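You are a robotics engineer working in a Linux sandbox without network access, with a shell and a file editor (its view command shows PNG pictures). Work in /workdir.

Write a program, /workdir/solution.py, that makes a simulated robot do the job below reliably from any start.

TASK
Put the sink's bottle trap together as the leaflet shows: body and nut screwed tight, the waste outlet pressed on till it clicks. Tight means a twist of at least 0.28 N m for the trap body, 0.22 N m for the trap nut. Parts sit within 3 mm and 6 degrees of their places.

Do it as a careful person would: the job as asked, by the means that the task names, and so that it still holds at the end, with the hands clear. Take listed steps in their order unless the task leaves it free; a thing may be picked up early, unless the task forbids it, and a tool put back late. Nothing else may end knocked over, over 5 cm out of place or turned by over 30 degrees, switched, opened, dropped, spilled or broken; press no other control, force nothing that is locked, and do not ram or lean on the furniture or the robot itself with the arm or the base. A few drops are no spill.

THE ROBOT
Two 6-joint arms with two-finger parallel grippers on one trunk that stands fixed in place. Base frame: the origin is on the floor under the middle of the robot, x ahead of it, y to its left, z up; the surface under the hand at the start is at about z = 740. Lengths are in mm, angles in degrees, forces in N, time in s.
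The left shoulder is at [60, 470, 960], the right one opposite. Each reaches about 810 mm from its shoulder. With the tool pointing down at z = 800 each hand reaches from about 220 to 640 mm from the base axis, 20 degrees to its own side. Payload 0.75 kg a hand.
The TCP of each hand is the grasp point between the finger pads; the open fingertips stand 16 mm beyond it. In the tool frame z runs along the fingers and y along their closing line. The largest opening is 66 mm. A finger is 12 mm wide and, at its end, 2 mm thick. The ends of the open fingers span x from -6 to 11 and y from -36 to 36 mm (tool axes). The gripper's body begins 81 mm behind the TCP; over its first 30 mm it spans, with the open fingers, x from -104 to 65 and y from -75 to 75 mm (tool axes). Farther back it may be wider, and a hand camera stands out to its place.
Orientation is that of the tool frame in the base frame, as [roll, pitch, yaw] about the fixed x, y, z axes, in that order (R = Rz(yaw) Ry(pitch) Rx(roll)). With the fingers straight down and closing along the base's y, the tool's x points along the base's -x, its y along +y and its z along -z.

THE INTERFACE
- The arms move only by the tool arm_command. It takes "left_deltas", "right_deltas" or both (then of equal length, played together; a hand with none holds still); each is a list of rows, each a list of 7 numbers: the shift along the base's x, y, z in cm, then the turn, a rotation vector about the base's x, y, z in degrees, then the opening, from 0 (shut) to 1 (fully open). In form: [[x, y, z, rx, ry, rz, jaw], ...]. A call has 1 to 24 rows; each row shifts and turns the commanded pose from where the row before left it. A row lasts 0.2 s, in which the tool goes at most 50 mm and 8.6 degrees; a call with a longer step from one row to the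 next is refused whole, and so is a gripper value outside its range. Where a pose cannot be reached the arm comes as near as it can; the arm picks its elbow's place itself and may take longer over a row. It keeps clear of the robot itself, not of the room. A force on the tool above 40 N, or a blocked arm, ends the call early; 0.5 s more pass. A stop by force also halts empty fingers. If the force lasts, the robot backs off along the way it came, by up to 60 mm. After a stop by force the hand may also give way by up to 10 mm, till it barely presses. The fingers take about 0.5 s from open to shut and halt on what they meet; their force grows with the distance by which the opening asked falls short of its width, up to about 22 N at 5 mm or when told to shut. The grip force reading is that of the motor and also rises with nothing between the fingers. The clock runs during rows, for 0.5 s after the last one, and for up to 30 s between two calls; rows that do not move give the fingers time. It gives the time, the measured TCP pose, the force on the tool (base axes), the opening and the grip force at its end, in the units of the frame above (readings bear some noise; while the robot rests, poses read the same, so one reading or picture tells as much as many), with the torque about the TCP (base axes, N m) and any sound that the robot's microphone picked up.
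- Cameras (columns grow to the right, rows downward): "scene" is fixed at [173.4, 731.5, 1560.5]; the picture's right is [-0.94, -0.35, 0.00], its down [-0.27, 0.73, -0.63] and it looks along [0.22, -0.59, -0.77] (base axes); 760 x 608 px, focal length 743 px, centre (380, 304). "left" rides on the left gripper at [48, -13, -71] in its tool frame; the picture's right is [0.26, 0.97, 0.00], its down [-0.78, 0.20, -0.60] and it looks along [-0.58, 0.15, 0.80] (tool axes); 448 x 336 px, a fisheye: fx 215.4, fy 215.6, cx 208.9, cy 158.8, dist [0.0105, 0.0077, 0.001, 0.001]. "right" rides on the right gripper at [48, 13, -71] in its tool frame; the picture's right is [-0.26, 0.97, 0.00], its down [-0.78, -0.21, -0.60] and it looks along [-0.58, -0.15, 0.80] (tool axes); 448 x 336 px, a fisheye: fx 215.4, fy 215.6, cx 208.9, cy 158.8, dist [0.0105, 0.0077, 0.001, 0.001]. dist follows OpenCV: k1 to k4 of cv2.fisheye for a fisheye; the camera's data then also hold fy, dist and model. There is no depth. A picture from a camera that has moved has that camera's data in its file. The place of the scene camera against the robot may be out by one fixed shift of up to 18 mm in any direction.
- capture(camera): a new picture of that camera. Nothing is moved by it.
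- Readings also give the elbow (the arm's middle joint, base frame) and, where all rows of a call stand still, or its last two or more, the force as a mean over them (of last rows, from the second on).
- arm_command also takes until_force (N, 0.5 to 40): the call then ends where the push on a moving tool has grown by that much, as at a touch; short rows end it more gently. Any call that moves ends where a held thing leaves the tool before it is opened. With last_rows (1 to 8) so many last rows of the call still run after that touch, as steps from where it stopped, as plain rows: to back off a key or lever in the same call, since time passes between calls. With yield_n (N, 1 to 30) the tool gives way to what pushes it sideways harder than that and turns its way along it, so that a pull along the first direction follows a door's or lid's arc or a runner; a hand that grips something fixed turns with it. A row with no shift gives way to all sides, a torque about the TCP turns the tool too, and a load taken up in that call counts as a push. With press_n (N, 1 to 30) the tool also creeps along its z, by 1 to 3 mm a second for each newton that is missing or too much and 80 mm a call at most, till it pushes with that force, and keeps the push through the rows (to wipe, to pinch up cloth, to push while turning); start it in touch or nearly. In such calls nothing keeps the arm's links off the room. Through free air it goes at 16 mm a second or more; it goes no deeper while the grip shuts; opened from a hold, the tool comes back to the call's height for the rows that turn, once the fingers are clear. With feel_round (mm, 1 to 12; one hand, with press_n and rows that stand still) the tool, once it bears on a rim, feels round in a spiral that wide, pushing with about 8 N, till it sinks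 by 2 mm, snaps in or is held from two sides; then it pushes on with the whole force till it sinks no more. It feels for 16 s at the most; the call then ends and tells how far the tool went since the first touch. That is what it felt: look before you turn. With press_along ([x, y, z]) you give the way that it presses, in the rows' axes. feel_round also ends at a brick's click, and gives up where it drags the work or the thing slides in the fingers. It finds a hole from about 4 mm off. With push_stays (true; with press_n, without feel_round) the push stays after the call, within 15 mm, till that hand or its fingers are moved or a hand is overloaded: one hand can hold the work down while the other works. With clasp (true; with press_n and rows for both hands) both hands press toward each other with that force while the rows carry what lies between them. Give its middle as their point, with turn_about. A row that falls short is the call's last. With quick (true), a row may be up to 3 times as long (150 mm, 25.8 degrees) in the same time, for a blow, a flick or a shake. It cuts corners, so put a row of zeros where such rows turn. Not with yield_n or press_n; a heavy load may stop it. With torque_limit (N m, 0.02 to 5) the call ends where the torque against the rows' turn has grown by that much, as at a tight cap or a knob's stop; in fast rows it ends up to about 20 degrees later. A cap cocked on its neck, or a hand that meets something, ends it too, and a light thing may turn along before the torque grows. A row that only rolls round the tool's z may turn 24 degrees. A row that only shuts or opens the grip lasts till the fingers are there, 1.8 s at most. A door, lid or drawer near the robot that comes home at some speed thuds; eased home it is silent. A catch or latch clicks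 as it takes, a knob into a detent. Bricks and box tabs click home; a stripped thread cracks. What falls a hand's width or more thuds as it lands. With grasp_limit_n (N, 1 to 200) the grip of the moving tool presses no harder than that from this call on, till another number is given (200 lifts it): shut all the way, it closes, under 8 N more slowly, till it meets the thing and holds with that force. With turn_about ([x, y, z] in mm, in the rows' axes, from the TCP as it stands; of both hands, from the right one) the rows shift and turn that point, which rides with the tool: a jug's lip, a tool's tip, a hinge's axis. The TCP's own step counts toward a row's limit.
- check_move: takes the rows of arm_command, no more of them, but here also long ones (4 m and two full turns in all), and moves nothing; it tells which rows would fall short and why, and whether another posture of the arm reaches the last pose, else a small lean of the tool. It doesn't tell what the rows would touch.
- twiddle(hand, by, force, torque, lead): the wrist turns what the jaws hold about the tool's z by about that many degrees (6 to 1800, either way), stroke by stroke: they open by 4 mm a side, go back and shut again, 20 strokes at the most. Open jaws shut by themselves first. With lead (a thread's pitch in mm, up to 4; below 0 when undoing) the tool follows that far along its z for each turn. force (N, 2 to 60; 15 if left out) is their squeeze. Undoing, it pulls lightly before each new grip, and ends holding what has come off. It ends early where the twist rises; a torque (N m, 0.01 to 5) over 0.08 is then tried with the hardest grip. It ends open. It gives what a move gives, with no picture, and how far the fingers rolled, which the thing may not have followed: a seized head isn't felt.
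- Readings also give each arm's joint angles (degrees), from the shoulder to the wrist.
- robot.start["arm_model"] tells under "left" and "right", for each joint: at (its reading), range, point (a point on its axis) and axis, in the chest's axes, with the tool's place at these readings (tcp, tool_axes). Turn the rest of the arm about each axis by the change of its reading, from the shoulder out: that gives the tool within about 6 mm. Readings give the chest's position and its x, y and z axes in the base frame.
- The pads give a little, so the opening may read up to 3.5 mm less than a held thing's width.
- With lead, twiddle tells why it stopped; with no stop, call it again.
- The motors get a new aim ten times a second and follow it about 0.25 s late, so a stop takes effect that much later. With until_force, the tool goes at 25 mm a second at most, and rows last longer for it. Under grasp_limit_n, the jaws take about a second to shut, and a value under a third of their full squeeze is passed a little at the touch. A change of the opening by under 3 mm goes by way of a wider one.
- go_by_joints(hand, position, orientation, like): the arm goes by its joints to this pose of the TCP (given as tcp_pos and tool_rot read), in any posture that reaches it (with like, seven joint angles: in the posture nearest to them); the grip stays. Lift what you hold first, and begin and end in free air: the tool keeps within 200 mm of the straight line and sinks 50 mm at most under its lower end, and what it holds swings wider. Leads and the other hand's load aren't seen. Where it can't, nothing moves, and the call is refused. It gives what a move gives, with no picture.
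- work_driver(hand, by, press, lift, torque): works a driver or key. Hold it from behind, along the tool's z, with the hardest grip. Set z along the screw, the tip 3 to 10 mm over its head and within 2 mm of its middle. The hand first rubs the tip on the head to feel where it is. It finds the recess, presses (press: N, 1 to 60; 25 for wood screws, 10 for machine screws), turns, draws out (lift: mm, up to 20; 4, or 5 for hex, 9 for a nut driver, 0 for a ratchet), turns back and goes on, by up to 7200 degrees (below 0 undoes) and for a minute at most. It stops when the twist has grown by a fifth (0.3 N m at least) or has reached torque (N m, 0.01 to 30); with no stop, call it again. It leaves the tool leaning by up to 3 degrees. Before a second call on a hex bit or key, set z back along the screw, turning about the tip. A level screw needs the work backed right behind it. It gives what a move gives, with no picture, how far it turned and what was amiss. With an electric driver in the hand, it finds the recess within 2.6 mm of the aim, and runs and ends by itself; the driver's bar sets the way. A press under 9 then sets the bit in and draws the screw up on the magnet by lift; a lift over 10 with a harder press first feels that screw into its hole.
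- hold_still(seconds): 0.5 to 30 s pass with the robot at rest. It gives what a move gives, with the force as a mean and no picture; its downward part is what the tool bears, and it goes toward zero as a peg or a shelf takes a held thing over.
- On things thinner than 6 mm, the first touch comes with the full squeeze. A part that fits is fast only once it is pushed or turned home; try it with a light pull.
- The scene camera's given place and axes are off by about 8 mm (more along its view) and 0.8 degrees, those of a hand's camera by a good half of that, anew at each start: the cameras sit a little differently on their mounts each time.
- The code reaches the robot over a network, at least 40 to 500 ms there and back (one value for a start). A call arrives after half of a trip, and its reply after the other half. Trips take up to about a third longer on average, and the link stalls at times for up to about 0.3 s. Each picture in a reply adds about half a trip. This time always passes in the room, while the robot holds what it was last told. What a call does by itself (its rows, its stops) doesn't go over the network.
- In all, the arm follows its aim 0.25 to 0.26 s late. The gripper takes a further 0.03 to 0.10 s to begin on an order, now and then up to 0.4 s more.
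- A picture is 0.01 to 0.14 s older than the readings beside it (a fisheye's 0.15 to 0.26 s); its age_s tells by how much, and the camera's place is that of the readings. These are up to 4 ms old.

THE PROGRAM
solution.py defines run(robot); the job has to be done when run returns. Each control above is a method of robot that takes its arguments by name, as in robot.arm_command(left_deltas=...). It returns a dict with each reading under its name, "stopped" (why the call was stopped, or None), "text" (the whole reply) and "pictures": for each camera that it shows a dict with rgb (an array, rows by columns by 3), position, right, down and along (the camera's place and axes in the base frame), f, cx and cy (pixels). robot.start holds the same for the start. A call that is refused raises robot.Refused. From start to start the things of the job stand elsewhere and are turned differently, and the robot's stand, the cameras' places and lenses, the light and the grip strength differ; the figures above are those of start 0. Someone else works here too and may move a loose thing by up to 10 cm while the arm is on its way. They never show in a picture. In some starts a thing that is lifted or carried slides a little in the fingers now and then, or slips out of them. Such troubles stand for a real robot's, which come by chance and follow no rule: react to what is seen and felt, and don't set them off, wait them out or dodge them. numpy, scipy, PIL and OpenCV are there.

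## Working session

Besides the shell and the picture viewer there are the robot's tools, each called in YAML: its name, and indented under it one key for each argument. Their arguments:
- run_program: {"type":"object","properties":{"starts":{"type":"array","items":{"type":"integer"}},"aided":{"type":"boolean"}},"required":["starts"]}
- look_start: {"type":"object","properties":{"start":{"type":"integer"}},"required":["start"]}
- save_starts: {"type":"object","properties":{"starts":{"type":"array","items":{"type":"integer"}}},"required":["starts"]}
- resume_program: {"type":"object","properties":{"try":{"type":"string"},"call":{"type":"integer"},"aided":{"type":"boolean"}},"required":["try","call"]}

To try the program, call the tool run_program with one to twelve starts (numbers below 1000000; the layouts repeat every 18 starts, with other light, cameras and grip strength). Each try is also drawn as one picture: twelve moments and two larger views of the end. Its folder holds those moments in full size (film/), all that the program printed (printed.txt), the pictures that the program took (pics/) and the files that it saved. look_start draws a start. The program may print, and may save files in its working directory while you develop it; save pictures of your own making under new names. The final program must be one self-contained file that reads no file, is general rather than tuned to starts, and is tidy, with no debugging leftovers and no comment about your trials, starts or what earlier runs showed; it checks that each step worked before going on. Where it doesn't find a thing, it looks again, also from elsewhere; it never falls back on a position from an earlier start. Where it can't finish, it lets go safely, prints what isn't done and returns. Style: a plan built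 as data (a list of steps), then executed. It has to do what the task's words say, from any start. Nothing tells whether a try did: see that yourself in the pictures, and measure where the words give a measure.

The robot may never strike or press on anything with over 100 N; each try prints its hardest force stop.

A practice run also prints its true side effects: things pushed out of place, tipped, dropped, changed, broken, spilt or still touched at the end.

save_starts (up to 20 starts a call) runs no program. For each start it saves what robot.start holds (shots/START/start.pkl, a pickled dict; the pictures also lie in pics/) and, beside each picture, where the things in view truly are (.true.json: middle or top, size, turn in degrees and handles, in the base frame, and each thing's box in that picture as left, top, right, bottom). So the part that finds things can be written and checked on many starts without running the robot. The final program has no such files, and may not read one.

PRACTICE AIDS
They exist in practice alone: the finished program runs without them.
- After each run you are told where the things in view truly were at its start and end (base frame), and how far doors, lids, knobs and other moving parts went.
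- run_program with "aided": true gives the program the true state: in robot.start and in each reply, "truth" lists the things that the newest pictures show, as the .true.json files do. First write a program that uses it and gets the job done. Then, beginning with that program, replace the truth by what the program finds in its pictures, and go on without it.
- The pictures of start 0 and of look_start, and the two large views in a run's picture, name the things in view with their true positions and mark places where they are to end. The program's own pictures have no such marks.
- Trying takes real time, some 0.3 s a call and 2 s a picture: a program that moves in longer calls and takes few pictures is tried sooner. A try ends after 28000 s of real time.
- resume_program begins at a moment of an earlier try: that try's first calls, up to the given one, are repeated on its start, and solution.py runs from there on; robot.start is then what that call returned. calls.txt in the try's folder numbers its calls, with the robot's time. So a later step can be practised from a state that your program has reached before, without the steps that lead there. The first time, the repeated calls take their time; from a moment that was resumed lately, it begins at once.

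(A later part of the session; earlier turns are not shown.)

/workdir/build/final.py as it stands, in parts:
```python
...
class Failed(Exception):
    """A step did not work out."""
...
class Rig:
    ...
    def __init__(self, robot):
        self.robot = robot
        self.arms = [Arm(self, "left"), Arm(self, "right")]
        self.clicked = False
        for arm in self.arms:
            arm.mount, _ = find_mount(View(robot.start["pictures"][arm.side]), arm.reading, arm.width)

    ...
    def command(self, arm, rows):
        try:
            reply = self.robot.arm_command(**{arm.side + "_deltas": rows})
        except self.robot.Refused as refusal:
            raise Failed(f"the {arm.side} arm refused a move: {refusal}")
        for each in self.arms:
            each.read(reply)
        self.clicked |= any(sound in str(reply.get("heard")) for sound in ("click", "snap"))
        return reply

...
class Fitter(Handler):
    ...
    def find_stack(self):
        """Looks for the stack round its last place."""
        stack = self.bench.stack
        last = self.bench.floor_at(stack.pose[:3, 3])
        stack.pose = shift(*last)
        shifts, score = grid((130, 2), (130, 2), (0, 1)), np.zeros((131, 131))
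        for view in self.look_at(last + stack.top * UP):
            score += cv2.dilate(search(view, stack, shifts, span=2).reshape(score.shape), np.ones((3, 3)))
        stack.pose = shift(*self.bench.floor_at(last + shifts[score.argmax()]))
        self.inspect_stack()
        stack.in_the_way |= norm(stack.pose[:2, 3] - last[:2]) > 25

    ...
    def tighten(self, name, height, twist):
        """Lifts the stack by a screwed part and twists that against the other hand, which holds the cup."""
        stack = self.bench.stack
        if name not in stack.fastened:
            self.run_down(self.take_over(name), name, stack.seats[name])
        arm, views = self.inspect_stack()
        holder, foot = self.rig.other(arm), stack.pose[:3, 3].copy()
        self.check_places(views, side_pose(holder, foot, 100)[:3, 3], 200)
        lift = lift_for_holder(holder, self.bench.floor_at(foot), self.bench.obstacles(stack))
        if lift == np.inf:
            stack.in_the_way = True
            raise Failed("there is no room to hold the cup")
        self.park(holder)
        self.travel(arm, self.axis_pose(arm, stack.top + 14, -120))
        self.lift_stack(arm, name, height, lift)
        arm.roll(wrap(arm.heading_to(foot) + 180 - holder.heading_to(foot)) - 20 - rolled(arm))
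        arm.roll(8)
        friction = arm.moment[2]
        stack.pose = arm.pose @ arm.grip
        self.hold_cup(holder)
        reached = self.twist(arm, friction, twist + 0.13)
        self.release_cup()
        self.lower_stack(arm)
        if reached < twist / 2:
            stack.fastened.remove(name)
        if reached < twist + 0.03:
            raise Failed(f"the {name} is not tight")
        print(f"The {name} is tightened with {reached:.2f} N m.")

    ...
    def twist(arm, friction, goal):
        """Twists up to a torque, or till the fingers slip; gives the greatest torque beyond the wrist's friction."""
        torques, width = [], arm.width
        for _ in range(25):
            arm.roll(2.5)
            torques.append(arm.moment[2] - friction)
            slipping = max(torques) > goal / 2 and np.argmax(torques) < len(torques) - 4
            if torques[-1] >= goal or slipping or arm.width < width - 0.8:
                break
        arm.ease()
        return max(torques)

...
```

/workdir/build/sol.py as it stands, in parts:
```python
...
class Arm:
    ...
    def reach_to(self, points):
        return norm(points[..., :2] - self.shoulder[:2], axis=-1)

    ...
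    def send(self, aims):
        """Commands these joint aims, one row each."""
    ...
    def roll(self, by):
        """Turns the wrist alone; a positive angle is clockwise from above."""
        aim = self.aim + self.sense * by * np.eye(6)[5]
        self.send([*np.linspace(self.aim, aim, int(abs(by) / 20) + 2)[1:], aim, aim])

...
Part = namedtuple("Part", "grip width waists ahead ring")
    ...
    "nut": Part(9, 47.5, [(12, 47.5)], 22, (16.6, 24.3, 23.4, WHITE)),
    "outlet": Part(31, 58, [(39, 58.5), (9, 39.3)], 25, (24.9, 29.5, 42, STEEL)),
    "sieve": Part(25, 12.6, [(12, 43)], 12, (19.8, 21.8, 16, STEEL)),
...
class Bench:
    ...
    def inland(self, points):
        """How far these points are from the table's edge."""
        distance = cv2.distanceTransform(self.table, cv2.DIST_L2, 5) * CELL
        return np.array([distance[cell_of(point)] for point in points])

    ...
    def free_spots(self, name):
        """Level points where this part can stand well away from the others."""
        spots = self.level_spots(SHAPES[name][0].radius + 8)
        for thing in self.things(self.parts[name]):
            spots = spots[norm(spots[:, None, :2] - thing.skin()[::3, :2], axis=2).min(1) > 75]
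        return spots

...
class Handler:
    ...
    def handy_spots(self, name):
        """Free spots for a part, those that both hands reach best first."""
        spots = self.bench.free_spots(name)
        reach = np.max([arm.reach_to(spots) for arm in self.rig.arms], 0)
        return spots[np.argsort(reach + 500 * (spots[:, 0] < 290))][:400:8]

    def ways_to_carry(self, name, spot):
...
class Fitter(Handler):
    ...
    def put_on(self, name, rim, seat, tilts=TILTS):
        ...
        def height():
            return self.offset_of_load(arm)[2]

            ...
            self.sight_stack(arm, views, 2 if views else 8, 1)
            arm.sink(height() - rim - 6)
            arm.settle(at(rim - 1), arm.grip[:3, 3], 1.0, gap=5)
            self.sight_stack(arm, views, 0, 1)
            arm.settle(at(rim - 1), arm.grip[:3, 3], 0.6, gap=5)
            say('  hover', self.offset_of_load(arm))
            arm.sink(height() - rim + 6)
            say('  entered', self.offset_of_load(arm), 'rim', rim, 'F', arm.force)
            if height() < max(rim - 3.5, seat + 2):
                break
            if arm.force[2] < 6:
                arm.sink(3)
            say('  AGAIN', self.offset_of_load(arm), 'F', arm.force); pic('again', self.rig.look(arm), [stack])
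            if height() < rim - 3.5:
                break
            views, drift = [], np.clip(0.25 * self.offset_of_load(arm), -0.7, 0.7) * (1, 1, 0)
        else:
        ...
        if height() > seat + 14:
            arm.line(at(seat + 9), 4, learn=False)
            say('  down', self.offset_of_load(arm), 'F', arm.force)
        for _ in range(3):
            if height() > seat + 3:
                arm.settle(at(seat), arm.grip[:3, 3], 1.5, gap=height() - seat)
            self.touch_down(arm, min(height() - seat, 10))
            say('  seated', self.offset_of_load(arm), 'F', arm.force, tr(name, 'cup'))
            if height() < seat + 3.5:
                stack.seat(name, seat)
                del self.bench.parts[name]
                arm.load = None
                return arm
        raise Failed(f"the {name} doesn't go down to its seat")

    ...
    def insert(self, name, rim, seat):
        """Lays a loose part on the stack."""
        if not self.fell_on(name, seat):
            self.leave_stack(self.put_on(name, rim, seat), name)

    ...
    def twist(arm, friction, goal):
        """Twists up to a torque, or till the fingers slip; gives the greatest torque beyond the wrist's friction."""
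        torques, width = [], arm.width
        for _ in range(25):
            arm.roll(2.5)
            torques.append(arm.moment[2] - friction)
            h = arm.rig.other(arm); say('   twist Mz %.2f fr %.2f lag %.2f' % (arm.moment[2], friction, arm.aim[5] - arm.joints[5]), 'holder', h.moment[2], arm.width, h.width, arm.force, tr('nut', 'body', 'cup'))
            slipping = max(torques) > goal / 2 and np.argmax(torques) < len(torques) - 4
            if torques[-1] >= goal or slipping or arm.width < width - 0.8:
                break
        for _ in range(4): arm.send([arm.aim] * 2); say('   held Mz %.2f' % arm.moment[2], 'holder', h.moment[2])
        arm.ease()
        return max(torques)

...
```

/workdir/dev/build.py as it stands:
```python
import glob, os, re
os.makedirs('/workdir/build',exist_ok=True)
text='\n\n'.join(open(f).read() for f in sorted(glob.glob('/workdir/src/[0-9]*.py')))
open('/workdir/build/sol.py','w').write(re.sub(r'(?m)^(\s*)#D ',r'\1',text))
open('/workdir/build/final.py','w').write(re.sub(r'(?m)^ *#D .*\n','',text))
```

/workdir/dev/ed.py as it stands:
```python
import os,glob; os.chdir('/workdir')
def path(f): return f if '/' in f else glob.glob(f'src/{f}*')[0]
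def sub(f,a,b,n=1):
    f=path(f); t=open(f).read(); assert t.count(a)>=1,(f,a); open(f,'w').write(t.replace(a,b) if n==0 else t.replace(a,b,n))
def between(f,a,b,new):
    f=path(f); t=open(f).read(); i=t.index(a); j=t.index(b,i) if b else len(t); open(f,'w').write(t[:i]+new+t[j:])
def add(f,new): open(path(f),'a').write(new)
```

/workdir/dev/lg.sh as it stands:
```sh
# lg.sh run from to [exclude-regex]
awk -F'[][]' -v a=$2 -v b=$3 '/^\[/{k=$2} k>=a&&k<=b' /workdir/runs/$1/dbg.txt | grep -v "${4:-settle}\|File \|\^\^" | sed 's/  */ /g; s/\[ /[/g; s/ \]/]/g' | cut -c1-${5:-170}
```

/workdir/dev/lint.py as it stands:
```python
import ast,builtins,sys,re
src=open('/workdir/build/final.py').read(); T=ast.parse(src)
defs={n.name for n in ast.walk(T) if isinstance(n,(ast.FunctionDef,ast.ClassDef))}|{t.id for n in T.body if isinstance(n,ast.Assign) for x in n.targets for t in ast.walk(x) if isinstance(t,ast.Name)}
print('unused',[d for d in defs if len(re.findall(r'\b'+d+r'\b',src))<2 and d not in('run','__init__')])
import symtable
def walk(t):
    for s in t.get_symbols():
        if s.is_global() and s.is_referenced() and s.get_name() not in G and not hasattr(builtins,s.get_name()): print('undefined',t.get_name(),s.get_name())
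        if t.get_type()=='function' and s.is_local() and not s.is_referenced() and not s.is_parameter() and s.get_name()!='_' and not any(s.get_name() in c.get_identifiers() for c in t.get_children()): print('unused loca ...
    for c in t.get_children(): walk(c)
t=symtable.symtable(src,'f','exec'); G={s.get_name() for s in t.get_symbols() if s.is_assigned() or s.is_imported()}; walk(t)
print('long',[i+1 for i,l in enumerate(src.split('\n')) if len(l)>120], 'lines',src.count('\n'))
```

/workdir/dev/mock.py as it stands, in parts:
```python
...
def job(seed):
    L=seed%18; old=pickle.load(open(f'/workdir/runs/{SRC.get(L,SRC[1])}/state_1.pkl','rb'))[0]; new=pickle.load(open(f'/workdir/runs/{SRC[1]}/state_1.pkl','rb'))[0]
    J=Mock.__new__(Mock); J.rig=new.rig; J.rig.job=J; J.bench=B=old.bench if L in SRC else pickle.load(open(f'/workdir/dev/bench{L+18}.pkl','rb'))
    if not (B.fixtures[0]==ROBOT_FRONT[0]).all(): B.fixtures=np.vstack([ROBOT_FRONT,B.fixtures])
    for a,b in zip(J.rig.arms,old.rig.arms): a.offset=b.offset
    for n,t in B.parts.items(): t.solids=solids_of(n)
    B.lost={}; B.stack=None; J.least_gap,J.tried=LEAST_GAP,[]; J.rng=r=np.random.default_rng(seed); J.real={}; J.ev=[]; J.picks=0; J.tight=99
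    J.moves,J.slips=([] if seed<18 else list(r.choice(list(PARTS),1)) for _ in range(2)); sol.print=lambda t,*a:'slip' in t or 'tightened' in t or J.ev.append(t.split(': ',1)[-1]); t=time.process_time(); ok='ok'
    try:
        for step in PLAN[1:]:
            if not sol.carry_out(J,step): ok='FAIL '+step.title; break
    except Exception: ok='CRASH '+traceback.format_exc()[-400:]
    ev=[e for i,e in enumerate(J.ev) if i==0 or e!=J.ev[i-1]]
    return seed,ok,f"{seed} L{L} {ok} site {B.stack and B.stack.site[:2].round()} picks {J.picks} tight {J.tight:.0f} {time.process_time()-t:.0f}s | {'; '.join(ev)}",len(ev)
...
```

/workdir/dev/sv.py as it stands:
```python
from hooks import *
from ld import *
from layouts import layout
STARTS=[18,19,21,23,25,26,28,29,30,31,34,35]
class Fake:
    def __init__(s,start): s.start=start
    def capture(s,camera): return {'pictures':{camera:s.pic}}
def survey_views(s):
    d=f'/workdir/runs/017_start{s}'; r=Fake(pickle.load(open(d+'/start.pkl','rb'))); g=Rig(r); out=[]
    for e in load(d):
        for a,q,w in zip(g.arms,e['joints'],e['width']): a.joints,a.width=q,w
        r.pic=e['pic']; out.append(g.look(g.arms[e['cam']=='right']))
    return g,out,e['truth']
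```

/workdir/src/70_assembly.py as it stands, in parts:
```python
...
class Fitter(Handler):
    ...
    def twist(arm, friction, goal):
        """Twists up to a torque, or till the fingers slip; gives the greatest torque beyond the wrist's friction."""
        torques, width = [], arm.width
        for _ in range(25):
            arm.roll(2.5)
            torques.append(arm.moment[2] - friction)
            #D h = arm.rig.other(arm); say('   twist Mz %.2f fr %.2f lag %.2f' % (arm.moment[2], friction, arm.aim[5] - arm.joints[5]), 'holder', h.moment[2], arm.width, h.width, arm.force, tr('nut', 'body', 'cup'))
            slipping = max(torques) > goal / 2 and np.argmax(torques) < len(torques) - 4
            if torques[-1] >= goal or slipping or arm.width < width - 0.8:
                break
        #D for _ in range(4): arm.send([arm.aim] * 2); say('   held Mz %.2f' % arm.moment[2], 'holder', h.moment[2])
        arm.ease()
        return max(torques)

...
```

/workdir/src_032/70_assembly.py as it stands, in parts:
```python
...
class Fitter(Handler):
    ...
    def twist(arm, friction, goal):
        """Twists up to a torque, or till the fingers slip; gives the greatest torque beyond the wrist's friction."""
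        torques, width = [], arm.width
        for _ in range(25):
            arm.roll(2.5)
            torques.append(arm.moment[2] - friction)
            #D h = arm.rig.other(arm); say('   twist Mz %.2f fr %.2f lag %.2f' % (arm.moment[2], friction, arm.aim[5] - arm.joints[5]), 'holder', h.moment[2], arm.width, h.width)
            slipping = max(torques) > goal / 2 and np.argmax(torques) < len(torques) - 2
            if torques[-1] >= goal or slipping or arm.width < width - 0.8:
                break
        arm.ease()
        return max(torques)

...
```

```bash
cd /workdir && sh dev/lg.sh 033_start415 495 528 "settle\|travel\|press" | grep "move\|grasp\|===" | head; cat > /tmp/e3.py <<'E'
import sys; sys.path.insert(0,'/workdir/dev')
from ed import *
sub('70','''        #D for _ in range(4): arm.send([arm.aim] * 2); say('   held Mz %.2f' % arm.moment[2], 'holder', h.moment[2])
''','')
sub('70',"arm.width, h.width, arm.force, tr('nut', 'body', 'cup'))","arm.width, h.width)")
sub('70','''            arm.roll(2.5)
''','''            creeping = sum(torque > goal / 2 for torque in torques) > 2
            arm.roll(3.5 if creeping else 2.5)
''')
sub('70','max(rim - 3.5, seat + 2)','max(rim - 3.5, seat + 4)')
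sub('70','if height() < seat + 3.5:','if height() < seat + 4:')
sub('32','"outlet": Part(31, 58,','"outlet": Part(27, 57.5,')
sub('60','''        """Free spots for a part, those that both hands reach best first."""
        spots = self.bench.free_spots(name)
        reach = np.max([arm.reach_to(spots) for arm in self.rig.arms], 0)
        return spots[np.argsort(reach + 500 * (spots[:, 0] < 290))][:400:8]
''','''        """Free spots for a part; first those that both hands reach well and that are away from the table's edge."""
        spots = self.bench.free_spots(name)
        reach = np.max([arm.reach_to(spots) for arm in self.rig.arms], 0)
        cost = reach + 500 * (spots[:, 0] < 290) + np.maximum(90 - self.bench.inland(spots), 0)
        return spots[np.argsort(cost)][:400:8]
''')
E
python3 /tmp/e3.py && python3 dev/build.py && python3 dev/lint.py | tail -1; cat dev/mock.py | tail -12 | cut -c1-220; (time timeout 560 python3 dev/mock.py 54 90) 2>&1 | tail -8 | cut -c1-300
```

```text
[495] stack moved [-0.1 0.2 0.3] err [-0.4 0.9 0.8] tilt [0.2 0.3] q 0.78/242
[495] grasps [inf]
[495] grasps [0.6]
[495] grasps [0.7]
[498] move outlet to [290. 0. 740.] lean 0 to 0 at 31
[498] grasp outlet right tilt 0 heading 32 bank 0 outlet [538. -178.] z740 yaw-175 t0
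[500] sight outlet moved [3. -3.4 1.9] err [0.6 -1.1 1.9] tilt [-0.3 1.] q 0.74 310
[507] sight outlet moved [-0.5 -0.1 -0.1] err [-0.1 -1.5 1.8] tilt [-0.6 1.2] q 0.75 321
[525] sight outlet moved [-1.1 -0.9 0.1] err [0. -2.2 2.8] tilt [0.7 -0.5] q 0.71 300
[525] grasps [0.3]
long [] lines 2044
    J.moves,J.slips=([] if seed<18 else list(r.choice(list(PARTS),1)) for _ in range(2)); sol.print=lambda t,*a:'slip' in t or 'tightened' in t or J.ev.append(t.split(': ',1)[-1]); t=time.process_time(); ok='ok'
    try:
        for step in PLAN[1:]:
            if not sol.carry_out(J,step): ok='FAIL '+step.title; break
    except Exception: ok='CRASH '+traceback.format_exc()[-400:]
    ev=[e for i,e in enumerate(J.ev) if i==0 or e!=J.ev[i-1]]
    return seed,ok,f"{seed} L{L} {ok} site {B.stack and B.stack.site[:2].round()} picks {J.picks} tight {J.tight:.0f} {time.process_time()-t:.0f}s | {'; '.join(ev)}",len(ev)
if __name__=='__main__':
    R=Pool(2).map(job,range(int(sys.argv[1]),int(sys.argv[2])),1)
    for r in R:
        if len(sys.argv)>3 or r[1]!='ok' or r[3]>2: print(r[2][:330])
    print(sum(r[1]=='ok' for r in R),'of',len(R))
36 of 36

real	2m4.501s
user	4m1.803s
sys	0m0.475s
```

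```bash
cd /workdir && cp build/final.py solution.py && rm -rf src_034 && cp -r src src_034 && grep -c "#D\|say(\|pickle" solution.py; python3 -c "import solution"
```

```text
0
```

run_program:
  starts: [500,501,502,503,504,505,506,507,508,509,510,511]

```text
start 500: the program ran to its end; ended at 896 s after 547 calls; force stops 0; side effects: none; picture: runs/034_start500/film.png
truly, at the start (base frame, mm): trap cup middle [312.0, 80.0, 773.0], turned 30.0 degrees; black trap seal middle [293.0, 343.0, 754.0], turned -86.0 degrees; inlet pipe middle [446.0, 126.0, 790.0], turned 86.0 degrees; red washer middle [300.0, 161.0, 744.0], turned 88.0 degrees; waste sieve middle [455.0, -226.0, 758.0], turned 112.0 degrees; trap body middle [356.0, 252.0, 786.0], turned -173.0 degrees; trap nut middle [509.0, -31.0, 752.0], turned 143.0 degrees; waste outlet middle [349.0, -243.0, 761.0], turned -165.0 degrees; blue tray middle [361.0, 313.0, 746.0], turned -86.0 degrees; blue tray middle [317.0, -68.0, 746.0], turned -88.0 degrees; bottle trap leaflet middle [671.0, 260.0, 873.0], turned -102.0 degrees
truly, at the end (base frame, mm): trap cup middle [364.0, 76.0, 773.0], turned -91.0 degrees; black trap seal middle [364.0, 76.0, 794.0], turned -146.0 degrees; inlet pipe middle [365.0, 76.0, 886.0], turned 47.0 degrees; waste sieve middle [365.0, 76.0, 959.0], turned 141.0 degrees; trap body middle [369.0, 90.0, 838.0], turned 69.0 degrees; trap nut middle [364.0, 76.0, 881.0], turned 150.0 degrees; waste outlet middle [365.0, 76.0, 941.0], turned -110.0 degrees; blue tray middle [361.0, 313.0, 746.0], turned -86.0 degrees; blue tray middle [317.0, -68.0, 746.0], turned -88.0 degrees; bottle trap leaflet middle [671.0, 260.0, 873.0], turned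 -102.0 degrees
The body is tightened with 0.46 N m.
The nut is tightened with 0.41 N m.
The bottle trap is put together.

start 501: the program ran to its end; ended at 1110 s after 661 calls; force stops 0; side effects: none; picture: runs/034_start501/film.png
truly, at the start (base frame, mm): trap cup middle [459.0, 3.0, 773.0], turned -41.0 degrees; black trap seal middle [307.0, 259.0, 754.0], turned -80.0 degrees; inlet pipe middle [357.0, -214.0, 794.0], turned 81.0 degrees; red washer middle [211.0, 15.0, 744.0], turned 88.0 degrees; waste sieve middle [392.0, -335.0, 758.0], turned -102.0 degrees; trap body middle [412.0, 267.0, 786.0], turned 38.0 degrees; trap nut middle [337.0, 41.0, 752.0], turned -98.0 degrees; waste outlet middle [527.0, -222.0, 761.0], turned 13.0 degrees; blue tray middle [358.0, -175.0, 746.0], turned -90.0 degrees; blue tray middle [377.0, 236.0, 746.0], turned -80.0 degrees; bottle trap leaflet middle [670.0, 129.0, 873.0], turned -88.0 degrees
truly, at the end (base frame, mm): trap cup middle [447.0, 92.0, 773.0], turned 6.0 degrees; black trap seal middle [447.0, 92.0, 794.0], turned -12.0 degrees; waste sieve middle [447.0, 92.0, 959.0], turned -26.0 degrees; trap body middle [454.0, 105.0, 838.0], turned 62.0 degrees; trap nut middle [447.0, 92.0, 881.0], turned -125.0 degrees; waste outlet middle [447.0, 92.0, 941.0], turned 82.0 degrees; blue tray middle [377.0, 236.0, 746.0], turned -80.0 degrees; blue tray middle [358.0, -175.0, 746.0], turned -90.0 degrees
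The body is tightened with 0.56 N m.
The nut is tightened with 0.37 N m.
The bottle trap is put together.

start 502: the program ran to its end; ended at 829 s after 529 calls; force stops 0; side effects: none; picture: runs/034_start502/film.png
truly, at the start (base frame, mm): trap cup middle [327.0, 172.0, 773.0], turned -84.0 degrees; black trap seal middle [402.0, 371.0, 754.0], turned -94.0 degrees; inlet pipe middle [540.0, 77.0, 790.0], turned -17.0 degrees; red washer middle [337.0, 61.0, 744.0], turned -107.0 degrees; waste sieve middle [425.0, -60.0, 762.0], turned 112.0 degrees; trap body middle [455.0, 120.0, 782.0], turned -74.0 degrees; trap nut middle [462.0, -231.0, 752.0], turned -74.0 degrees; waste outlet middle [555.0, 151.0, 761.0], turned -100.0 degrees; blue tray middle [464.0, 332.0, 746.0], turned -94.0 degrees; blue tray middle [453.0, -78.0, 746.0], turned -91.0 degrees; bottle trap leaflet middle [769.0, 248.0, 873.0], turned -94.0 degrees
truly, at the end (base frame, mm): trap cup middle [342.0, 197.0, 773.0], turned 83.0 degrees; black trap seal middle [342.0, 198.0, 794.0], turned 124.0 degrees; inlet pipe middle [342.0, 197.0, 886.0], turned -19.0 degrees; waste sieve middle [342.0, 197.0, 959.0], turned 122.0 degrees; trap body middle [345.0, 211.0, 838.0], turned 77.0 degrees; trap nut middle [342.0, 197.0, 881.0], turned -136.0 degrees; waste outlet middle [342.0, 197.0, 941.0], turned -110.0 degrees; blue tray middle [464.0, 332.0, 746.0], turned -94.0 degrees; blue tray middle [453.0, -78.0, 746.0], turned -91.0 degrees
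The body is tightened with 0.63 N m.
The nut is tightened with 0.44 N m.
The bottle trap is put together.

start 503: the program ran to its end; ended at 967 s after 567 calls; force stops 0; side effects: none; picture: runs/034_start503/film.png
truly, at the start (base frame, mm): trap cup middle [491.0, 200.0, 773.0], turned 139.0 degrees; black trap seal middle [356.0, 432.0, 754.0], turned -93.0 degrees; inlet pipe middle [575.0, -33.0, 790.0], turned 118.0 degrees; red washer middle [346.0, 241.0, 744.0], turned -63.0 degrees; waste sieve middle [291.0, 146.0, 758.0], turned 154.0 degrees; trap body middle [459.0, 447.0, 786.0], turned 86.0 degrees; trap nut middle [423.0, -189.0, 752.0], turned 116.0 degrees; waste outlet middle [397.0, 156.0, 761.0], turned -78.0 degrees; blue tray middle [408.0, -25.0, 746.0], turned -90.0 degrees; blue tray middle [419.0, 393.0, 746.0], turned -93.0 degrees; bottle trap leaflet middle [706.0, 287.0, 873.0], turned -101.0 degrees
truly, at the end (base frame, mm): trap cup middle [344.0, 9.0, 777.0], turned 159.0 degrees; black trap seal middle [344.0, 10.0, 798.0], turned -161.0 degrees; inlet pipe middle [344.0, 9.0, 890.0], turned 145.0 degrees; waste sieve middle [344.0, 10.0, 963.0], turned 136.0 degrees; trap body middle [349.0, 23.0, 842.0], turned 69.0 degrees; trap nut middle [344.0, 9.0, 885.0], turned 138.0 degrees; waste outlet middle [344.0, 9.0, 945.0], turned -93.0 degrees; blue tray middle [419.0, 393.0, 746.0], turned -93.0 degrees; bottle trap leaflet middle [706.0, 287.0, 873.0], turned -101.0 degrees; blue tray middle [409.0, -25.0, 746.0], turned -90.0 degrees
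The body is tightened with 0.53 N m.
The nut is tightened with 0.48 N m.
The bottle trap is put together.

start 504: the program ran to its end; ended at 895 s after 515 calls; force stops 0; side effects: none; picture: runs/034_start504/film.png
truly, at the start (base frame, mm): trap cup middle [391.0, 165.0, 773.0], turned -10.0 degrees; black trap seal middle [327.0, 378.0, 754.0], turned -81.0 degrees; inlet pipe middle [531.0, 204.0, 790.0], turned 147.0 degrees; red washer middle [274.0, 160.0, 744.0], turned -125.0 degrees; waste sieve middle [517.0, 131.0, 758.0], turned 79.0 degrees; trap body middle [450.0, 327.0, 786.0], turned 83.0 degrees; trap nut middle [331.0, -172.0, 752.0], turned 65.0 degrees; waste outlet middle [322.0, 17.0, 765.0], turned -52.0 degrees; blue tray middle [397.0, 354.0, 746.0], turned -81.0 degrees; blue tray middle [408.0, -25.0, 746.0], turned -90.0 degrees; bottle trap leaflet middle [678.0, 355.0, 873.0], turned -88.0 degrees
truly, at the end (base frame, mm): trap cup middle [391.0, 115.0, 773.0], turned 3.0 degrees; black trap seal middle [391.0, 114.0, 794.0], turned -63.0 degrees; waste sieve middle [391.0, 115.0, 959.0], turned 68.0 degrees; trap body middle [396.0, 128.0, 838.0], turned 69.0 degrees; trap nut middle [391.0, 115.0, 881.0], turned 17.0 degrees; waste outlet middle [390.0, 115.0, 941.0], turned -39.0 degrees; blue tray middle [397.0, 354.0, 746.0], turned -81.0 degrees; bottle trap leaflet middle [678.0, 355.0, 873.0], turned -88.0 degrees; blue tray middle [408.0, -25.0, 746.0], turned -90.0 degrees
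The body is tightened with 0.42 N m.
The nut is tightened with 0.38 N m.
The bottle trap is put together.

start 505: the program ran to its end; ended at 967 s after 599 calls; force stops 0; side effects: none; picture: runs/034_start505/film.png
truly, at the start (base frame, mm): trap cup middle [533.0, 184.0, 773.0], turned -43.0 degrees; black trap seal middle [417.0, 397.0, 754.0], turned -90.0 degrees; inlet pipe middle [381.0, -7.0, 794.0], turned 24.0 degrees; red washer middle [446.0, 150.0, 744.0], turned 102.0 degrees; waste sieve middle [313.0, 151.0, 758.0], turned 167.0 degrees; trap body middle [530.0, 389.0, 786.0], turned -29.0 degrees; trap nut middle [405.0, -157.0, 752.0], turned -154.0 degrees; waste outlet middle [538.0, -178.0, 761.0], turned -175.0 degrees; blue tray middle [482.0, 363.0, 746.0], turned -90.0 degrees; blue tray middle [458.0, -25.0, 746.0], turned -90.0 degrees; bottle trap leaflet middle [748.0, 279.0, 873.0], turned -86.0 degrees
truly, at the end (base frame, mm): trap cup middle [362.0, 225.0, 773.0], turned 92.0 degrees; inlet pipe middle [362.0, 226.0, 886.0], turned 47.0 degrees; waste sieve middle [362.0, 226.0, 959.0], turned 130.0 degrees; trap body middle [366.0, 239.0, 838.0], turned 76.0 degrees; trap nut middle [362.0, 225.0, 881.0], turned 91.0 degrees; waste outlet middle [362.0, 226.0, 941.0], turned -175.0 degrees; blue tray middle [482.0, 363.0, 746.0], turned -90.0 degrees
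The body is tightened with 0.52 N m.
The nut is tightened with 0.36 N m.
The bottle trap is put together.

start 506: the program ran to its end; ended at 864 s after 552 calls; force stops 0; side effects: none; picture: runs/034_start506/film.png
truly, at the start (base frame, mm): trap cup middle [437.0, 70.0, 773.0], turned -110.0 degrees; black trap seal middle [293.0, 299.0, 754.0], turned -96.0 degrees; inlet pipe middle [515.0, -203.0, 790.0], turned -65.0 degrees; red washer middle [272.0, -5.0, 744.0], turned -63.0 degrees; waste sieve middle [455.0, -26.0, 758.0], turned 35.0 degrees; trap body middle [454.0, 279.0, 786.0], turned -61.0 degrees; trap nut middle [283.0, 75.0, 752.0], turned 158.0 degrees; waste outlet middle [301.0, -225.0, 765.0], turned -158.0 degrees; blue tray middle [344.0, -197.0, 746.0], turned -82.0 degrees; blue tray middle [354.0, 257.0, 746.0], turned -96.0 degrees; bottle trap leaflet middle [643.0, 138.0, 873.0], turned -83.0 degrees
truly, at the end (base frame, mm): trap cup middle [393.0, 79.0, 773.0], turned 48.0 degrees; black trap seal middle [392.0, 79.0, 794.0], turned 120.0 degrees; inlet pipe middle [393.0, 80.0, 886.0], turned -31.0 degrees; waste sieve middle [393.0, 80.0, 959.0], turned 46.0 degrees; trap body middle [398.0, 93.0, 838.0], turned 68.0 degrees; trap nut middle [393.0, 79.0, 881.0], turned 148.0 degrees; waste outlet middle [393.0, 80.0, 941.0], turned 167.0 degrees; blue tray middle [354.0, 257.0, 746.0], turned -96.0 degrees; blue tray middle [344.0, -197.0, 746.0], turned -82.0 degrees
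The body is tightened with 0.56 N m.
The nut is tightened with 0.37 N m.
The bottle trap is put together.

start 507: the program ran to its end; ended at 1019 s after 555 calls; force stops 0; side effects: none; picture: runs/034_start507/film.png
truly, at the start (base frame, mm): trap cup middle [482.0, 104.0, 773.0], turned -96.0 degrees; black trap seal middle [393.0, 350.0, 754.0], turned -90.0 degrees; inlet pipe middle [427.0, -183.0, 790.0], turned 120.0 degrees; red washer middle [343.0, 431.0, 744.0], turned 163.0 degrees; waste sieve middle [529.0, -210.0, 758.0], turned -111.0 degrees; trap body middle [385.0, 98.0, 782.0], turned 59.0 degrees; trap nut middle [552.0, -44.0, 756.0], turned 101.0 degrees; waste outlet middle [579.0, 46.0, 761.0], turned -105.0 degrees; blue tray middle [458.0, -75.0, 746.0], turned -90.0 degrees; blue tray middle [458.0, 315.0, 746.0], turned -90.0 degrees
truly, at the end (base frame, mm): trap cup middle [383.0, -65.0, 777.0], turned 155.0 degrees; black trap seal middle [383.0, -65.0, 798.0], turned -104.0 degrees; inlet pipe middle [383.0, -65.0, 890.0], turned 110.0 degrees; waste sieve middle [383.0, -65.0, 963.0], turned -87.0 degrees; trap body middle [393.0, -75.0, 842.0], turned -47.0 degrees; trap nut middle [383.0, -65.0, 885.0], turned 137.0 degrees; waste outlet middle [383.0, -65.0, 945.0], turned -106.0 degrees; blue tray middle [458.0, 315.0, 746.0], turned -90.0 degrees; blue tray middle [458.0, -74.0, 746.0], turned -90.0 degrees
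The body is tightened with 0.51 N m.
The nut is tightened with 0.35 N m.
The bottle trap is put together.

start 508: the program ran to its end; ended at 1032 s after 592 calls; force stops 0; side effects: none; picture: runs/034_start508/film.png
truly, at the start (base frame, mm): trap cup middle [531.0, 24.0, 773.0], turned 31.0 degrees; black trap seal middle [288.0, 322.0, 754.0], turned -88.0 degrees; inlet pipe middle [513.0, -89.0, 794.0], turned -12.0 degrees; red washer middle [496.0, 129.0, 744.0], turned 94.0 degrees; waste sieve middle [441.0, 25.0, 758.0], turned 137.0 degrees; trap body middle [382.0, 312.0, 786.0], turned -115.0 degrees; trap nut middle [303.0, 95.0, 752.0], turned 19.0 degrees; waste outlet middle [562.0, -194.0, 761.0], turned 106.0 degrees; blue tray middle [409.0, -131.0, 746.0], turned -88.0 degrees; blue tray middle [354.0, 289.0, 746.0], turned -88.0 degrees
truly, at the end (base frame, mm): trap cup middle [343.0, 10.0, 773.0], turned -116.0 degrees; black trap seal middle [343.0, 10.0, 794.0], turned 160.0 degrees; inlet pipe middle [342.0, 10.0, 886.0], turned 128.0 degrees; waste sieve middle [342.0, 10.0, 959.0], turned -152.0 degrees; trap body middle [347.0, 24.0, 838.0], turned 71.0 degrees; trap nut middle [343.0, 10.0, 881.0], turned 99.0 degrees; waste outlet middle [342.0, 10.0, 941.0], turned 169.0 degrees; blue tray middle [354.0, 289.0, 746.0], turned -88.0 degrees; blue tray middle [409.0, -131.0, 746.0], turned -88.0 degrees
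The body is tightened with 0.56 N m.
The nut is tightened with 0.41 N m.
The bottle trap is put together.

start 509: the program ran to its end; ended at 1090 s after 591 calls; force stops 0; side effects: none; picture: runs/034_start509/film.png
truly, at the start (base frame, mm): trap cup middle [432.0, 115.0, 773.0], turned 38.0 degrees; black trap seal middle [349.0, 396.0, 754.0], turned -83.0 degrees; inlet pipe middle [449.0, -57.0, 794.0], turned -59.0 degrees; red washer middle [336.0, 138.0, 744.0], turned -15.0 degrees; waste sieve middle [536.0, 183.0, 758.0], turned -159.0 degrees; trap body middle [369.0, 306.0, 786.0], turned 166.0 degrees; trap nut middle [380.0, -84.0, 756.0], turned -168.0 degrees; waste outlet middle [553.0, -36.0, 761.0], turned -108.0 degrees; blue tray middle [408.0, -70.0, 746.0], turned -76.0 degrees; blue tray middle [418.0, 370.0, 746.0], turned -83.0 degrees; bottle trap leaflet middle [697.0, 296.0, 873.0], turned -95.0 degrees
truly, at the end (base frame, mm): trap cup middle [374.0, 65.0, 773.0], turned -106.0 degrees; black trap seal middle [374.0, 65.0, 794.0], turned -180.0 degrees; inlet pipe middle [374.0, 65.0, 886.0], turned -45.0 degrees; waste sieve middle [374.0, 64.0, 959.0], turned -159.0 degrees; trap body middle [379.0, 79.0, 838.0], turned 71.0 degrees; trap nut middle [374.0, 65.0, 881.0], turned -164.0 degrees; waste outlet middle [374.0, 65.0, 941.0], turned -60.0 degrees; blue tray middle [418.0, 370.0, 746.0], turned -83.0 degrees; blue tray middle [407.0, -71.0, 746.0], turned -76.0 degrees; bottle trap leaflet middle [697.0, 296.0, 873.0], turned -95.0 degrees
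The body is tightened with 0.55 N m.
The nut is tightened with 0.40 N m.
The bottle trap is put together.

start 510: the program ran to its end; ended at 1175 s after 568 calls; force stops 0; side effects: none; picture: runs/034_start510/film.png
truly, at the start (base frame, mm): trap cup middle [317.0, -11.0, 773.0], turned 124.0 degrees; black trap seal middle [391.0, 270.0, 754.0], turned -96.0 degrees; inlet pipe middle [436.0, 31.0, 790.0], turned -102.0 degrees; red washer middle [310.0, 72.0, 744.0], turned -147.0 degrees; waste sieve middle [382.0, -234.0, 762.0], turned -43.0 degrees; trap body middle [548.0, 177.0, 786.0], turned 30.0 degrees; trap nut middle [627.0, -141.0, 752.0], turned -23.0 degrees; waste outlet middle [567.0, -323.0, 761.0], turned 58.0 degrees; blue tray middle [452.0, 229.0, 746.0], turned -96.0 degrees; blue tray middle [458.0, -175.0, 746.0], turned -90.0 degrees
truly, at the end (base frame, mm): trap cup middle [345.0, -15.0, 773.0], turned 49.0 degrees; black trap seal middle [345.0, -15.0, 794.0], turned -106.0 degrees; inlet pipe middle [346.0, -14.0, 886.0], turned -94.0 degrees; waste sieve middle [346.0, -14.0, 959.0], turned -71.0 degrees; trap body middle [355.0, -25.0, 838.0], turned -49.0 degrees; trap nut middle [345.0, -15.0, 881.0], turned 31.0 degrees; waste outlet middle [346.0, -14.0, 941.0], turned 98.0 degrees; blue tray middle [452.0, 229.0, 746.0], turned -96.0 degrees; blue tray middle [458.0, -175.0, 746.0], turned -90.0 degrees
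The body is tightened with 0.57 N m.
The nut is tightened with 0.35 N m.
The bottle trap is put together.

start 511: the program ran to its end; ended at 1088 s after 559 calls; force stops 0; side effects: none; picture: runs/034_start511/film.png
truly, at the start (base frame, mm): trap cup middle [296.0, 179.0, 773.0], turned 90.0 degrees; black trap seal middle [260.0, 401.0, 754.0], turned -83.0 degrees; inlet pipe middle [455.0, 187.0, 790.0], turned 140.0 degrees; red washer middle [318.0, 321.0, 748.0], turned -104.0 degrees; waste sieve middle [405.0, 115.0, 758.0], turned 129.0 degrees; trap body middle [359.0, 500.0, 782.0], turned -135.0 degrees; trap nut middle [527.0, 24.0, 752.0], turned 100.0 degrees; waste outlet middle [444.0, -146.0, 761.0], turned 6.0 degrees; blue tray middle [358.0, -25.0, 746.0], turned -90.0 degrees; blue tray middle [328.0, 374.0, 746.0], turned -83.0 degrees; bottle trap leaflet middle [660.0, 312.0, 873.0], turned -106.0 degrees
truly, at the end (base frame, mm): trap cup middle [342.0, 8.0, 777.0], turned -32.0 degrees; black trap seal middle [342.0, 8.0, 798.0], turned -171.0 degrees; inlet pipe middle [342.0, 9.0, 890.0], turned -110.0 degrees; waste sieve middle [342.0, 8.0, 963.0], turned 147.0 degrees; trap body middle [347.0, 22.0, 842.0], turned 68.0 degrees; trap nut middle [342.0, 8.0, 885.0], turned 176.0 degrees; waste outlet middle [342.0, 9.0, 945.0], turned -7.0 degrees; blue tray middle [329.0, 374.0, 746.0], turned -83.0 degrees; bottle trap leaflet middle [660.0, 312.0, 873.0], turned -106.0 degrees; blue tray middle [358.0, -25.0, 746.0], turned -90.0 degrees
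The body is tightened with 0.44 N m.
The nut is tightened with 0.41 N m.
The bottle trap is put together.
```

```bash
cd /workdir; grep -l "crack" runs/*/dbg.txt | wc -l; grep -oh "'heard': '[^']*'" runs/*/dbg.txt | sort | uniq -c; cat > /tmp/e4.py <<'E'
import sys; sys.path.insert(0,'/workdir/dev')
from ed import *
sub('70','''            creeping = sum(torque > goal / 2 for torque in torques) > 2
            arm.roll(3.5 if creeping else 2.5)
''','''            firm_steps = sum(torque > goal / 2 for torque in torques)
            arm.roll(min(1.3 + 0.5 * firm_steps, 3.8) if firm_steps else 2.5)
''')
sub('70','np.argmax(torques) < len(torques) - 4','np.argmax(torques) < len(torques) - 5')
sub('50','self.clicked = False','self.clicked = self.cracked = False')
sub('50','''        self.clicked |= any(sound in str(reply.get("heard")) for sound in ("click", "snap"))
''','''        heard = str(reply.get("heard"))
        self.clicked |= "click" in heard or "snap" in heard
        self.cracked |= "crack" in heard
''')
sub('70','''        stack = self.bench.stack
        if name not in stack.fastened:
''','''        stack = self.bench.stack
        if self.rig.cracked:
            raise Failed("a thread is stripped")
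        if name not in stack.fastened:
''')
sub('70','if reached < twist + 0.03:','if reached < twist + 0.03 or self.rig.cracked:')
E
python3 /tmp/e4.py && python3 dev/build.py && python3 dev/lint.py | tail -1; cat src/30_shapes.py src/31_profiles.py; cat dev/build.py; grep -n "#" build/final.py | grep -v "^[0-9]*:# ---" | cut -c1-150
```

```text
0
     40 'heard': 'snap'
     54 'heard': 'thud'
long [] lines 2048
# ---------------------------------------------------------------- shapes of the parts

AIR, WHITE, BLACK, RED, STEEL = range(5)


def colour_steps():
    """The step in (red, green, blue, least of them) that shows going from one stuff to another."""
    grey, white = (1 / 3, 1 / 3, 1 / 3, 0), (0, 0, 0, 1)
    steps = np.zeros((5, 5, 4))
    for a, b, step in [(AIR, WHITE, white), (BLACK, WHITE, white), (RED, WHITE, white), (BLACK, AIR, grey),
                       (BLACK, STEEL, grey), (RED, AIR, (-0.25, 1, 0, 0)), (BLACK, RED, (1, 0, 0, 0))]:
        steps[a, b], steps[b, a] = step, np.negative(step)
    return steps


COLOUR_STEPS = colour_steps()


class Solid:
    """A solid of revolution.

    Each corner of its profile is (radius, height, stuff of the next side, how plainly the edge shows).
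    """

    def __init__(self, profile, place=np.eye(4)):
        self.profile = np.array(profile, float)
        self.place = place
        self.corners = self.profile[:, :2]
        self.sides = np.roll(self.corners, -1, 0) - self.corners
        self.stuff = self.profile[:, 2].astype(int)
        self.radius, self.height = self.corners.max(0)
        self.middle = (self.height + self.corners[:, 1].min()) / 2
        self.bound = np.hypot(self.radius, self.height - self.middle)
        wall = np.vstack([np.linspace(corner, corner + side, int(side[1] / 12) + 2)
                          for corner, side in zip(self.corners, self.sides) if side[1] > 0])
        self.skin = np.array([(r * np.cos(a), r * np.sin(a), z) for r, z in wall for a in np.arange(0, 6.2, np.pi / 6)])

    def hit(self, eye, rays):
        """Distance to the surface and the stuff there along each ray, in the solid's frame."""
        rise = np.where(np.abs(self.sides[:, 1]) < 1e-3, 1e-3, self.sides[:, 1])
        flare = self.sides[:, 0] / rise
        r0, r1 = self.corners[:, 0] + flare * (eye[2] - self.corners[:, 1]), flare * rays[:, 2:]
        a = (rays[:, :2] ** 2).sum(1)[:, None] - r1 ** 2
        b = (rays[:, :2] @ eye[:2])[:, None] - r0 * r1
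        c = eye[:2] @ eye[:2] - r0 ** 2
        with np.errstate(invalid="ignore", divide="ignore"):
            root = np.sqrt(b * b - a * c)
            depth = np.stack([(-b - root) / a, (-b + root) / a])
            share = (eye[2] + depth * rays[:, 2:] - self.corners[:, 1]) / rise
            depth = np.where((share >= 0) & (share <= 1) & (depth > 0), depth, np.inf).min(0)
        return depth.min(1), self.stuff[depth.argmin(1)]

    def lines(self, eye, gap):
        """Points, tangents and weights along the rims and the contours seen from the eye."""
        marks = []
        away = max(np.hypot(eye[0], eye[1]), 1e-6)
        for (r, z, _, weight), (dr, dz) in zip(self.profile, self.sides):
            if weight > 0:
                a = np.linspace(0, 2 * np.pi, int(np.clip(2 * np.pi * r / gap, 12, 120)), endpoint=False)
                c, s, one = np.cos(a), np.sin(a), np.ones_like(a)
                marks.append(np.stack([r * c, r * s, z * one, -s, c, 0 * one, weight * one], 1))
            graze = (r + dr / dz * (eye[2] - z)) / away if dz > 2 else 1.0
            if abs(graze) < 1:
                count = int(max(1, dz / gap * away / np.hypot(away, eye[2] - z)))
                u, one = (np.arange(count) + 0.5) / count, np.ones(count)
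                for a in np.arctan2(eye[1], eye[0]) + np.arccos(graze) * np.array([1, -1]):
                    c, s = np.cos(a) * one, np.sin(a) * one
                    marks.append(np.stack([(r + u * dr) * c, (r + u * dr) * s, z + u * dz,
                                           dr * c, dr * s, dz * one, one], 1))
        marks = np.vstack(marks)
        return marks[:, :3], unit(marks[:, 3:6]), marks[:, 6]


def first_hit(placed, rays):
    """Depth and stuff along camera rays among (solid, pose in the camera's frame) pairs."""
    depth, stuff = np.full(len(rays), np.inf), np.zeros(len(rays), int)
    for solid, pose in placed:
        centre = on_axis(pose, solid.middle)
        near = np.flatnonzero(centre @ centre - (rays @ centre) ** 2 < solid.bound ** 2 + 1)
        if len(near):
            d, s = solid.hit(-pose[:3, 3] @ pose[:3, :3], rays[near] @ pose[:3, :3])
            closer = d < depth[near]
            depth[near[closer]], stuff[near[closer]] = d[closer], s[closer]
    return depth, stuff
FAINT = 0.01
SHAPES = {
    "cup": [Solid([(0, 0, WHITE, 0), (28.8, 0, WHITE, FAINT), (28.8, 50.3, WHITE, 0.5), (24.3, 50.3, WHITE, 0.5),
                   (24.3, 65.8, WHITE, 0.5), (21.8, 65.8, WHITE, 1.5), (21.8, 4, WHITE, 0), (0, 4, WHITE, 0)])],
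    "seal": [Solid([(25.6, 0.6, BLACK, FAINT), (29.2, 0.6, BLACK, FAINT), (29.2, 3, BLACK, FAINT),
                    (25.6, 3, BLACK, FAINT)])],
    "body": [Solid([(25.6, 0, WHITE, FAINT), (29.2, 0, WHITE, FAINT), (29.2, 21, WHITE, 0.5), (27.3, 21, WHITE, FAINT),
                    (27.3, 60, WHITE, 0.3), (19.9, 68.5, WHITE, 0.3), (19.9, 83.8, WHITE, 0.5),
                    (16.4, 83.8, WHITE, 1.5), (16.4, 20, WHITE, 0), (25.6, 20, WHITE, 0)]),
             Solid([(13.7, 20, WHITE, 0), (16.5, 20, WHITE, 0), (16.5, 58, WHITE, 1), (13.7, 58, WHITE, 1)],
                   shift(z=41) @ turn(y=90))],
    "pipe": [Solid([(13.6, 0, WHITE, 0), (15.8, 0, WHITE, FAINT), (15.8, 88.7, BLACK, 1), (15.8, 95.7, WHITE, 1),
                    (15.8, 99.5, WHITE, 0.5), (13.6, 99.5, WHITE, 1.5)])],
    "washer": [Solid([(16.4, 0.6, RED, FAINT), (19.8, 0.6, RED, FAINT), (19.8, 7.9, RED, 0.5), (16.4, 7.9, RED, 0.5)])],
    "nut": [Solid([(20.8, 0, WHITE, FAINT), (24.3, 0, WHITE, FAINT), (24.3, 23.4, WHITE, 0.5), (16.6, 23.4, WHITE, 2),
                   (16.6, 21.5, WHITE, FAINT), (20.8, 21.5, WHITE, 0)])],
    "outlet": [Solid([(17, 0, WHITE, FAINT), (19.9, 0, WHITE, FAINT), (19.9, 17.8, STEEL, FAINT),
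                      (26.5, 24.2, STEEL, FAINT), (26.5, 39.5, STEEL, FAINT), (29.5, 39.5, STEEL, FAINT),
                      (29.5, 41.5, STEEL, 0.5), (24.9, 42.7, STEEL, 1.5), (23.1, 24.3, STEEL, 0.5),
                      (18.9, 19.1, STEEL, 0.7), (11.8, 18.7, STEEL, 0.7), (11.8, 16.8, STEEL, FAINT),
                      (17, 16.8, WHITE, 0)])],
    "sieve": [Solid([(0, 0, STEEL, 0), (18.1, 0, STEEL, FAINT), (21.5, 6.1, STEEL, FAINT), (21.8, 16, STEEL, 0.5),
                     (19.8, 16.3, STEEL, 0.5), (19.8, 7, STEEL, 0), (17.1, 3.2, STEEL, 0.3), (2.4, 3.2, STEEL, 0),
                     (2.4, 25.4, STEEL, 0), (6.3, 25.4, STEEL, 0.5), (6.3, 36.5, STEEL, 1), (0, 36.5, STEEL, 0)])],
}
import glob, os, re
os.makedirs('/workdir/build',exist_ok=True)
text='\n\n'.join(open(f).read() for f in sorted(glob.glob('/workdir/src/[0-9]*.py')))
open('/workdir/build/sol.py','w').write(re.sub(r'(?m)^(\s*)#D ',r'\1',text))
open('/workdir/build/final.py','w').write(re.sub(r'(?m)^ *#D .*\n','',text))
462:# grip: height of the fingertips on the part; width: its width there; waists: such pairs for a part that has fallen;
463:# ahead: how far beyond the stack it is held for the camera to see past it;
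464:# ring: inner and outer radius, height and stuff of the ring by which it is spotted.
480:# Straight edges of a finger: two ends (y from the pad), the way out of the finger, sample count.
490:# Corners of the convex pieces of a finger.
911:# Boxes round the gripper in the tool frame: rail, fisheye camera, its stalk, camera housing, its bracket, wrist.
1135:# Tool poses (x, y, z, heading, tilt) from which the left hand's camera covers its share of the table.
1142:STANDING = 20.0  # The lean up to which a part counts as standing.
1144:# height: where on the part's axis it is held; pad: the point of the tool that goes there; width: the part's there;
1145:# bank: how far the hand leans to the side.
1577:CREEP = 7.0  # Allowed for the stack creeping away from the arm that screws.
2000:# Heights are those of the part's foot over the cup's: where it meets the rim, rests at first and sits in the end.
2016:# Pictures that show too little can also leave a computation without data.
```

```bash
cd /workdir && cp build/final.py solution.py && rm -rf src_035 && cp -r src src_035 && grep -c "#D\|say(\|pickle" solution.py; python3 -c "import solution"
```

```text
0
```

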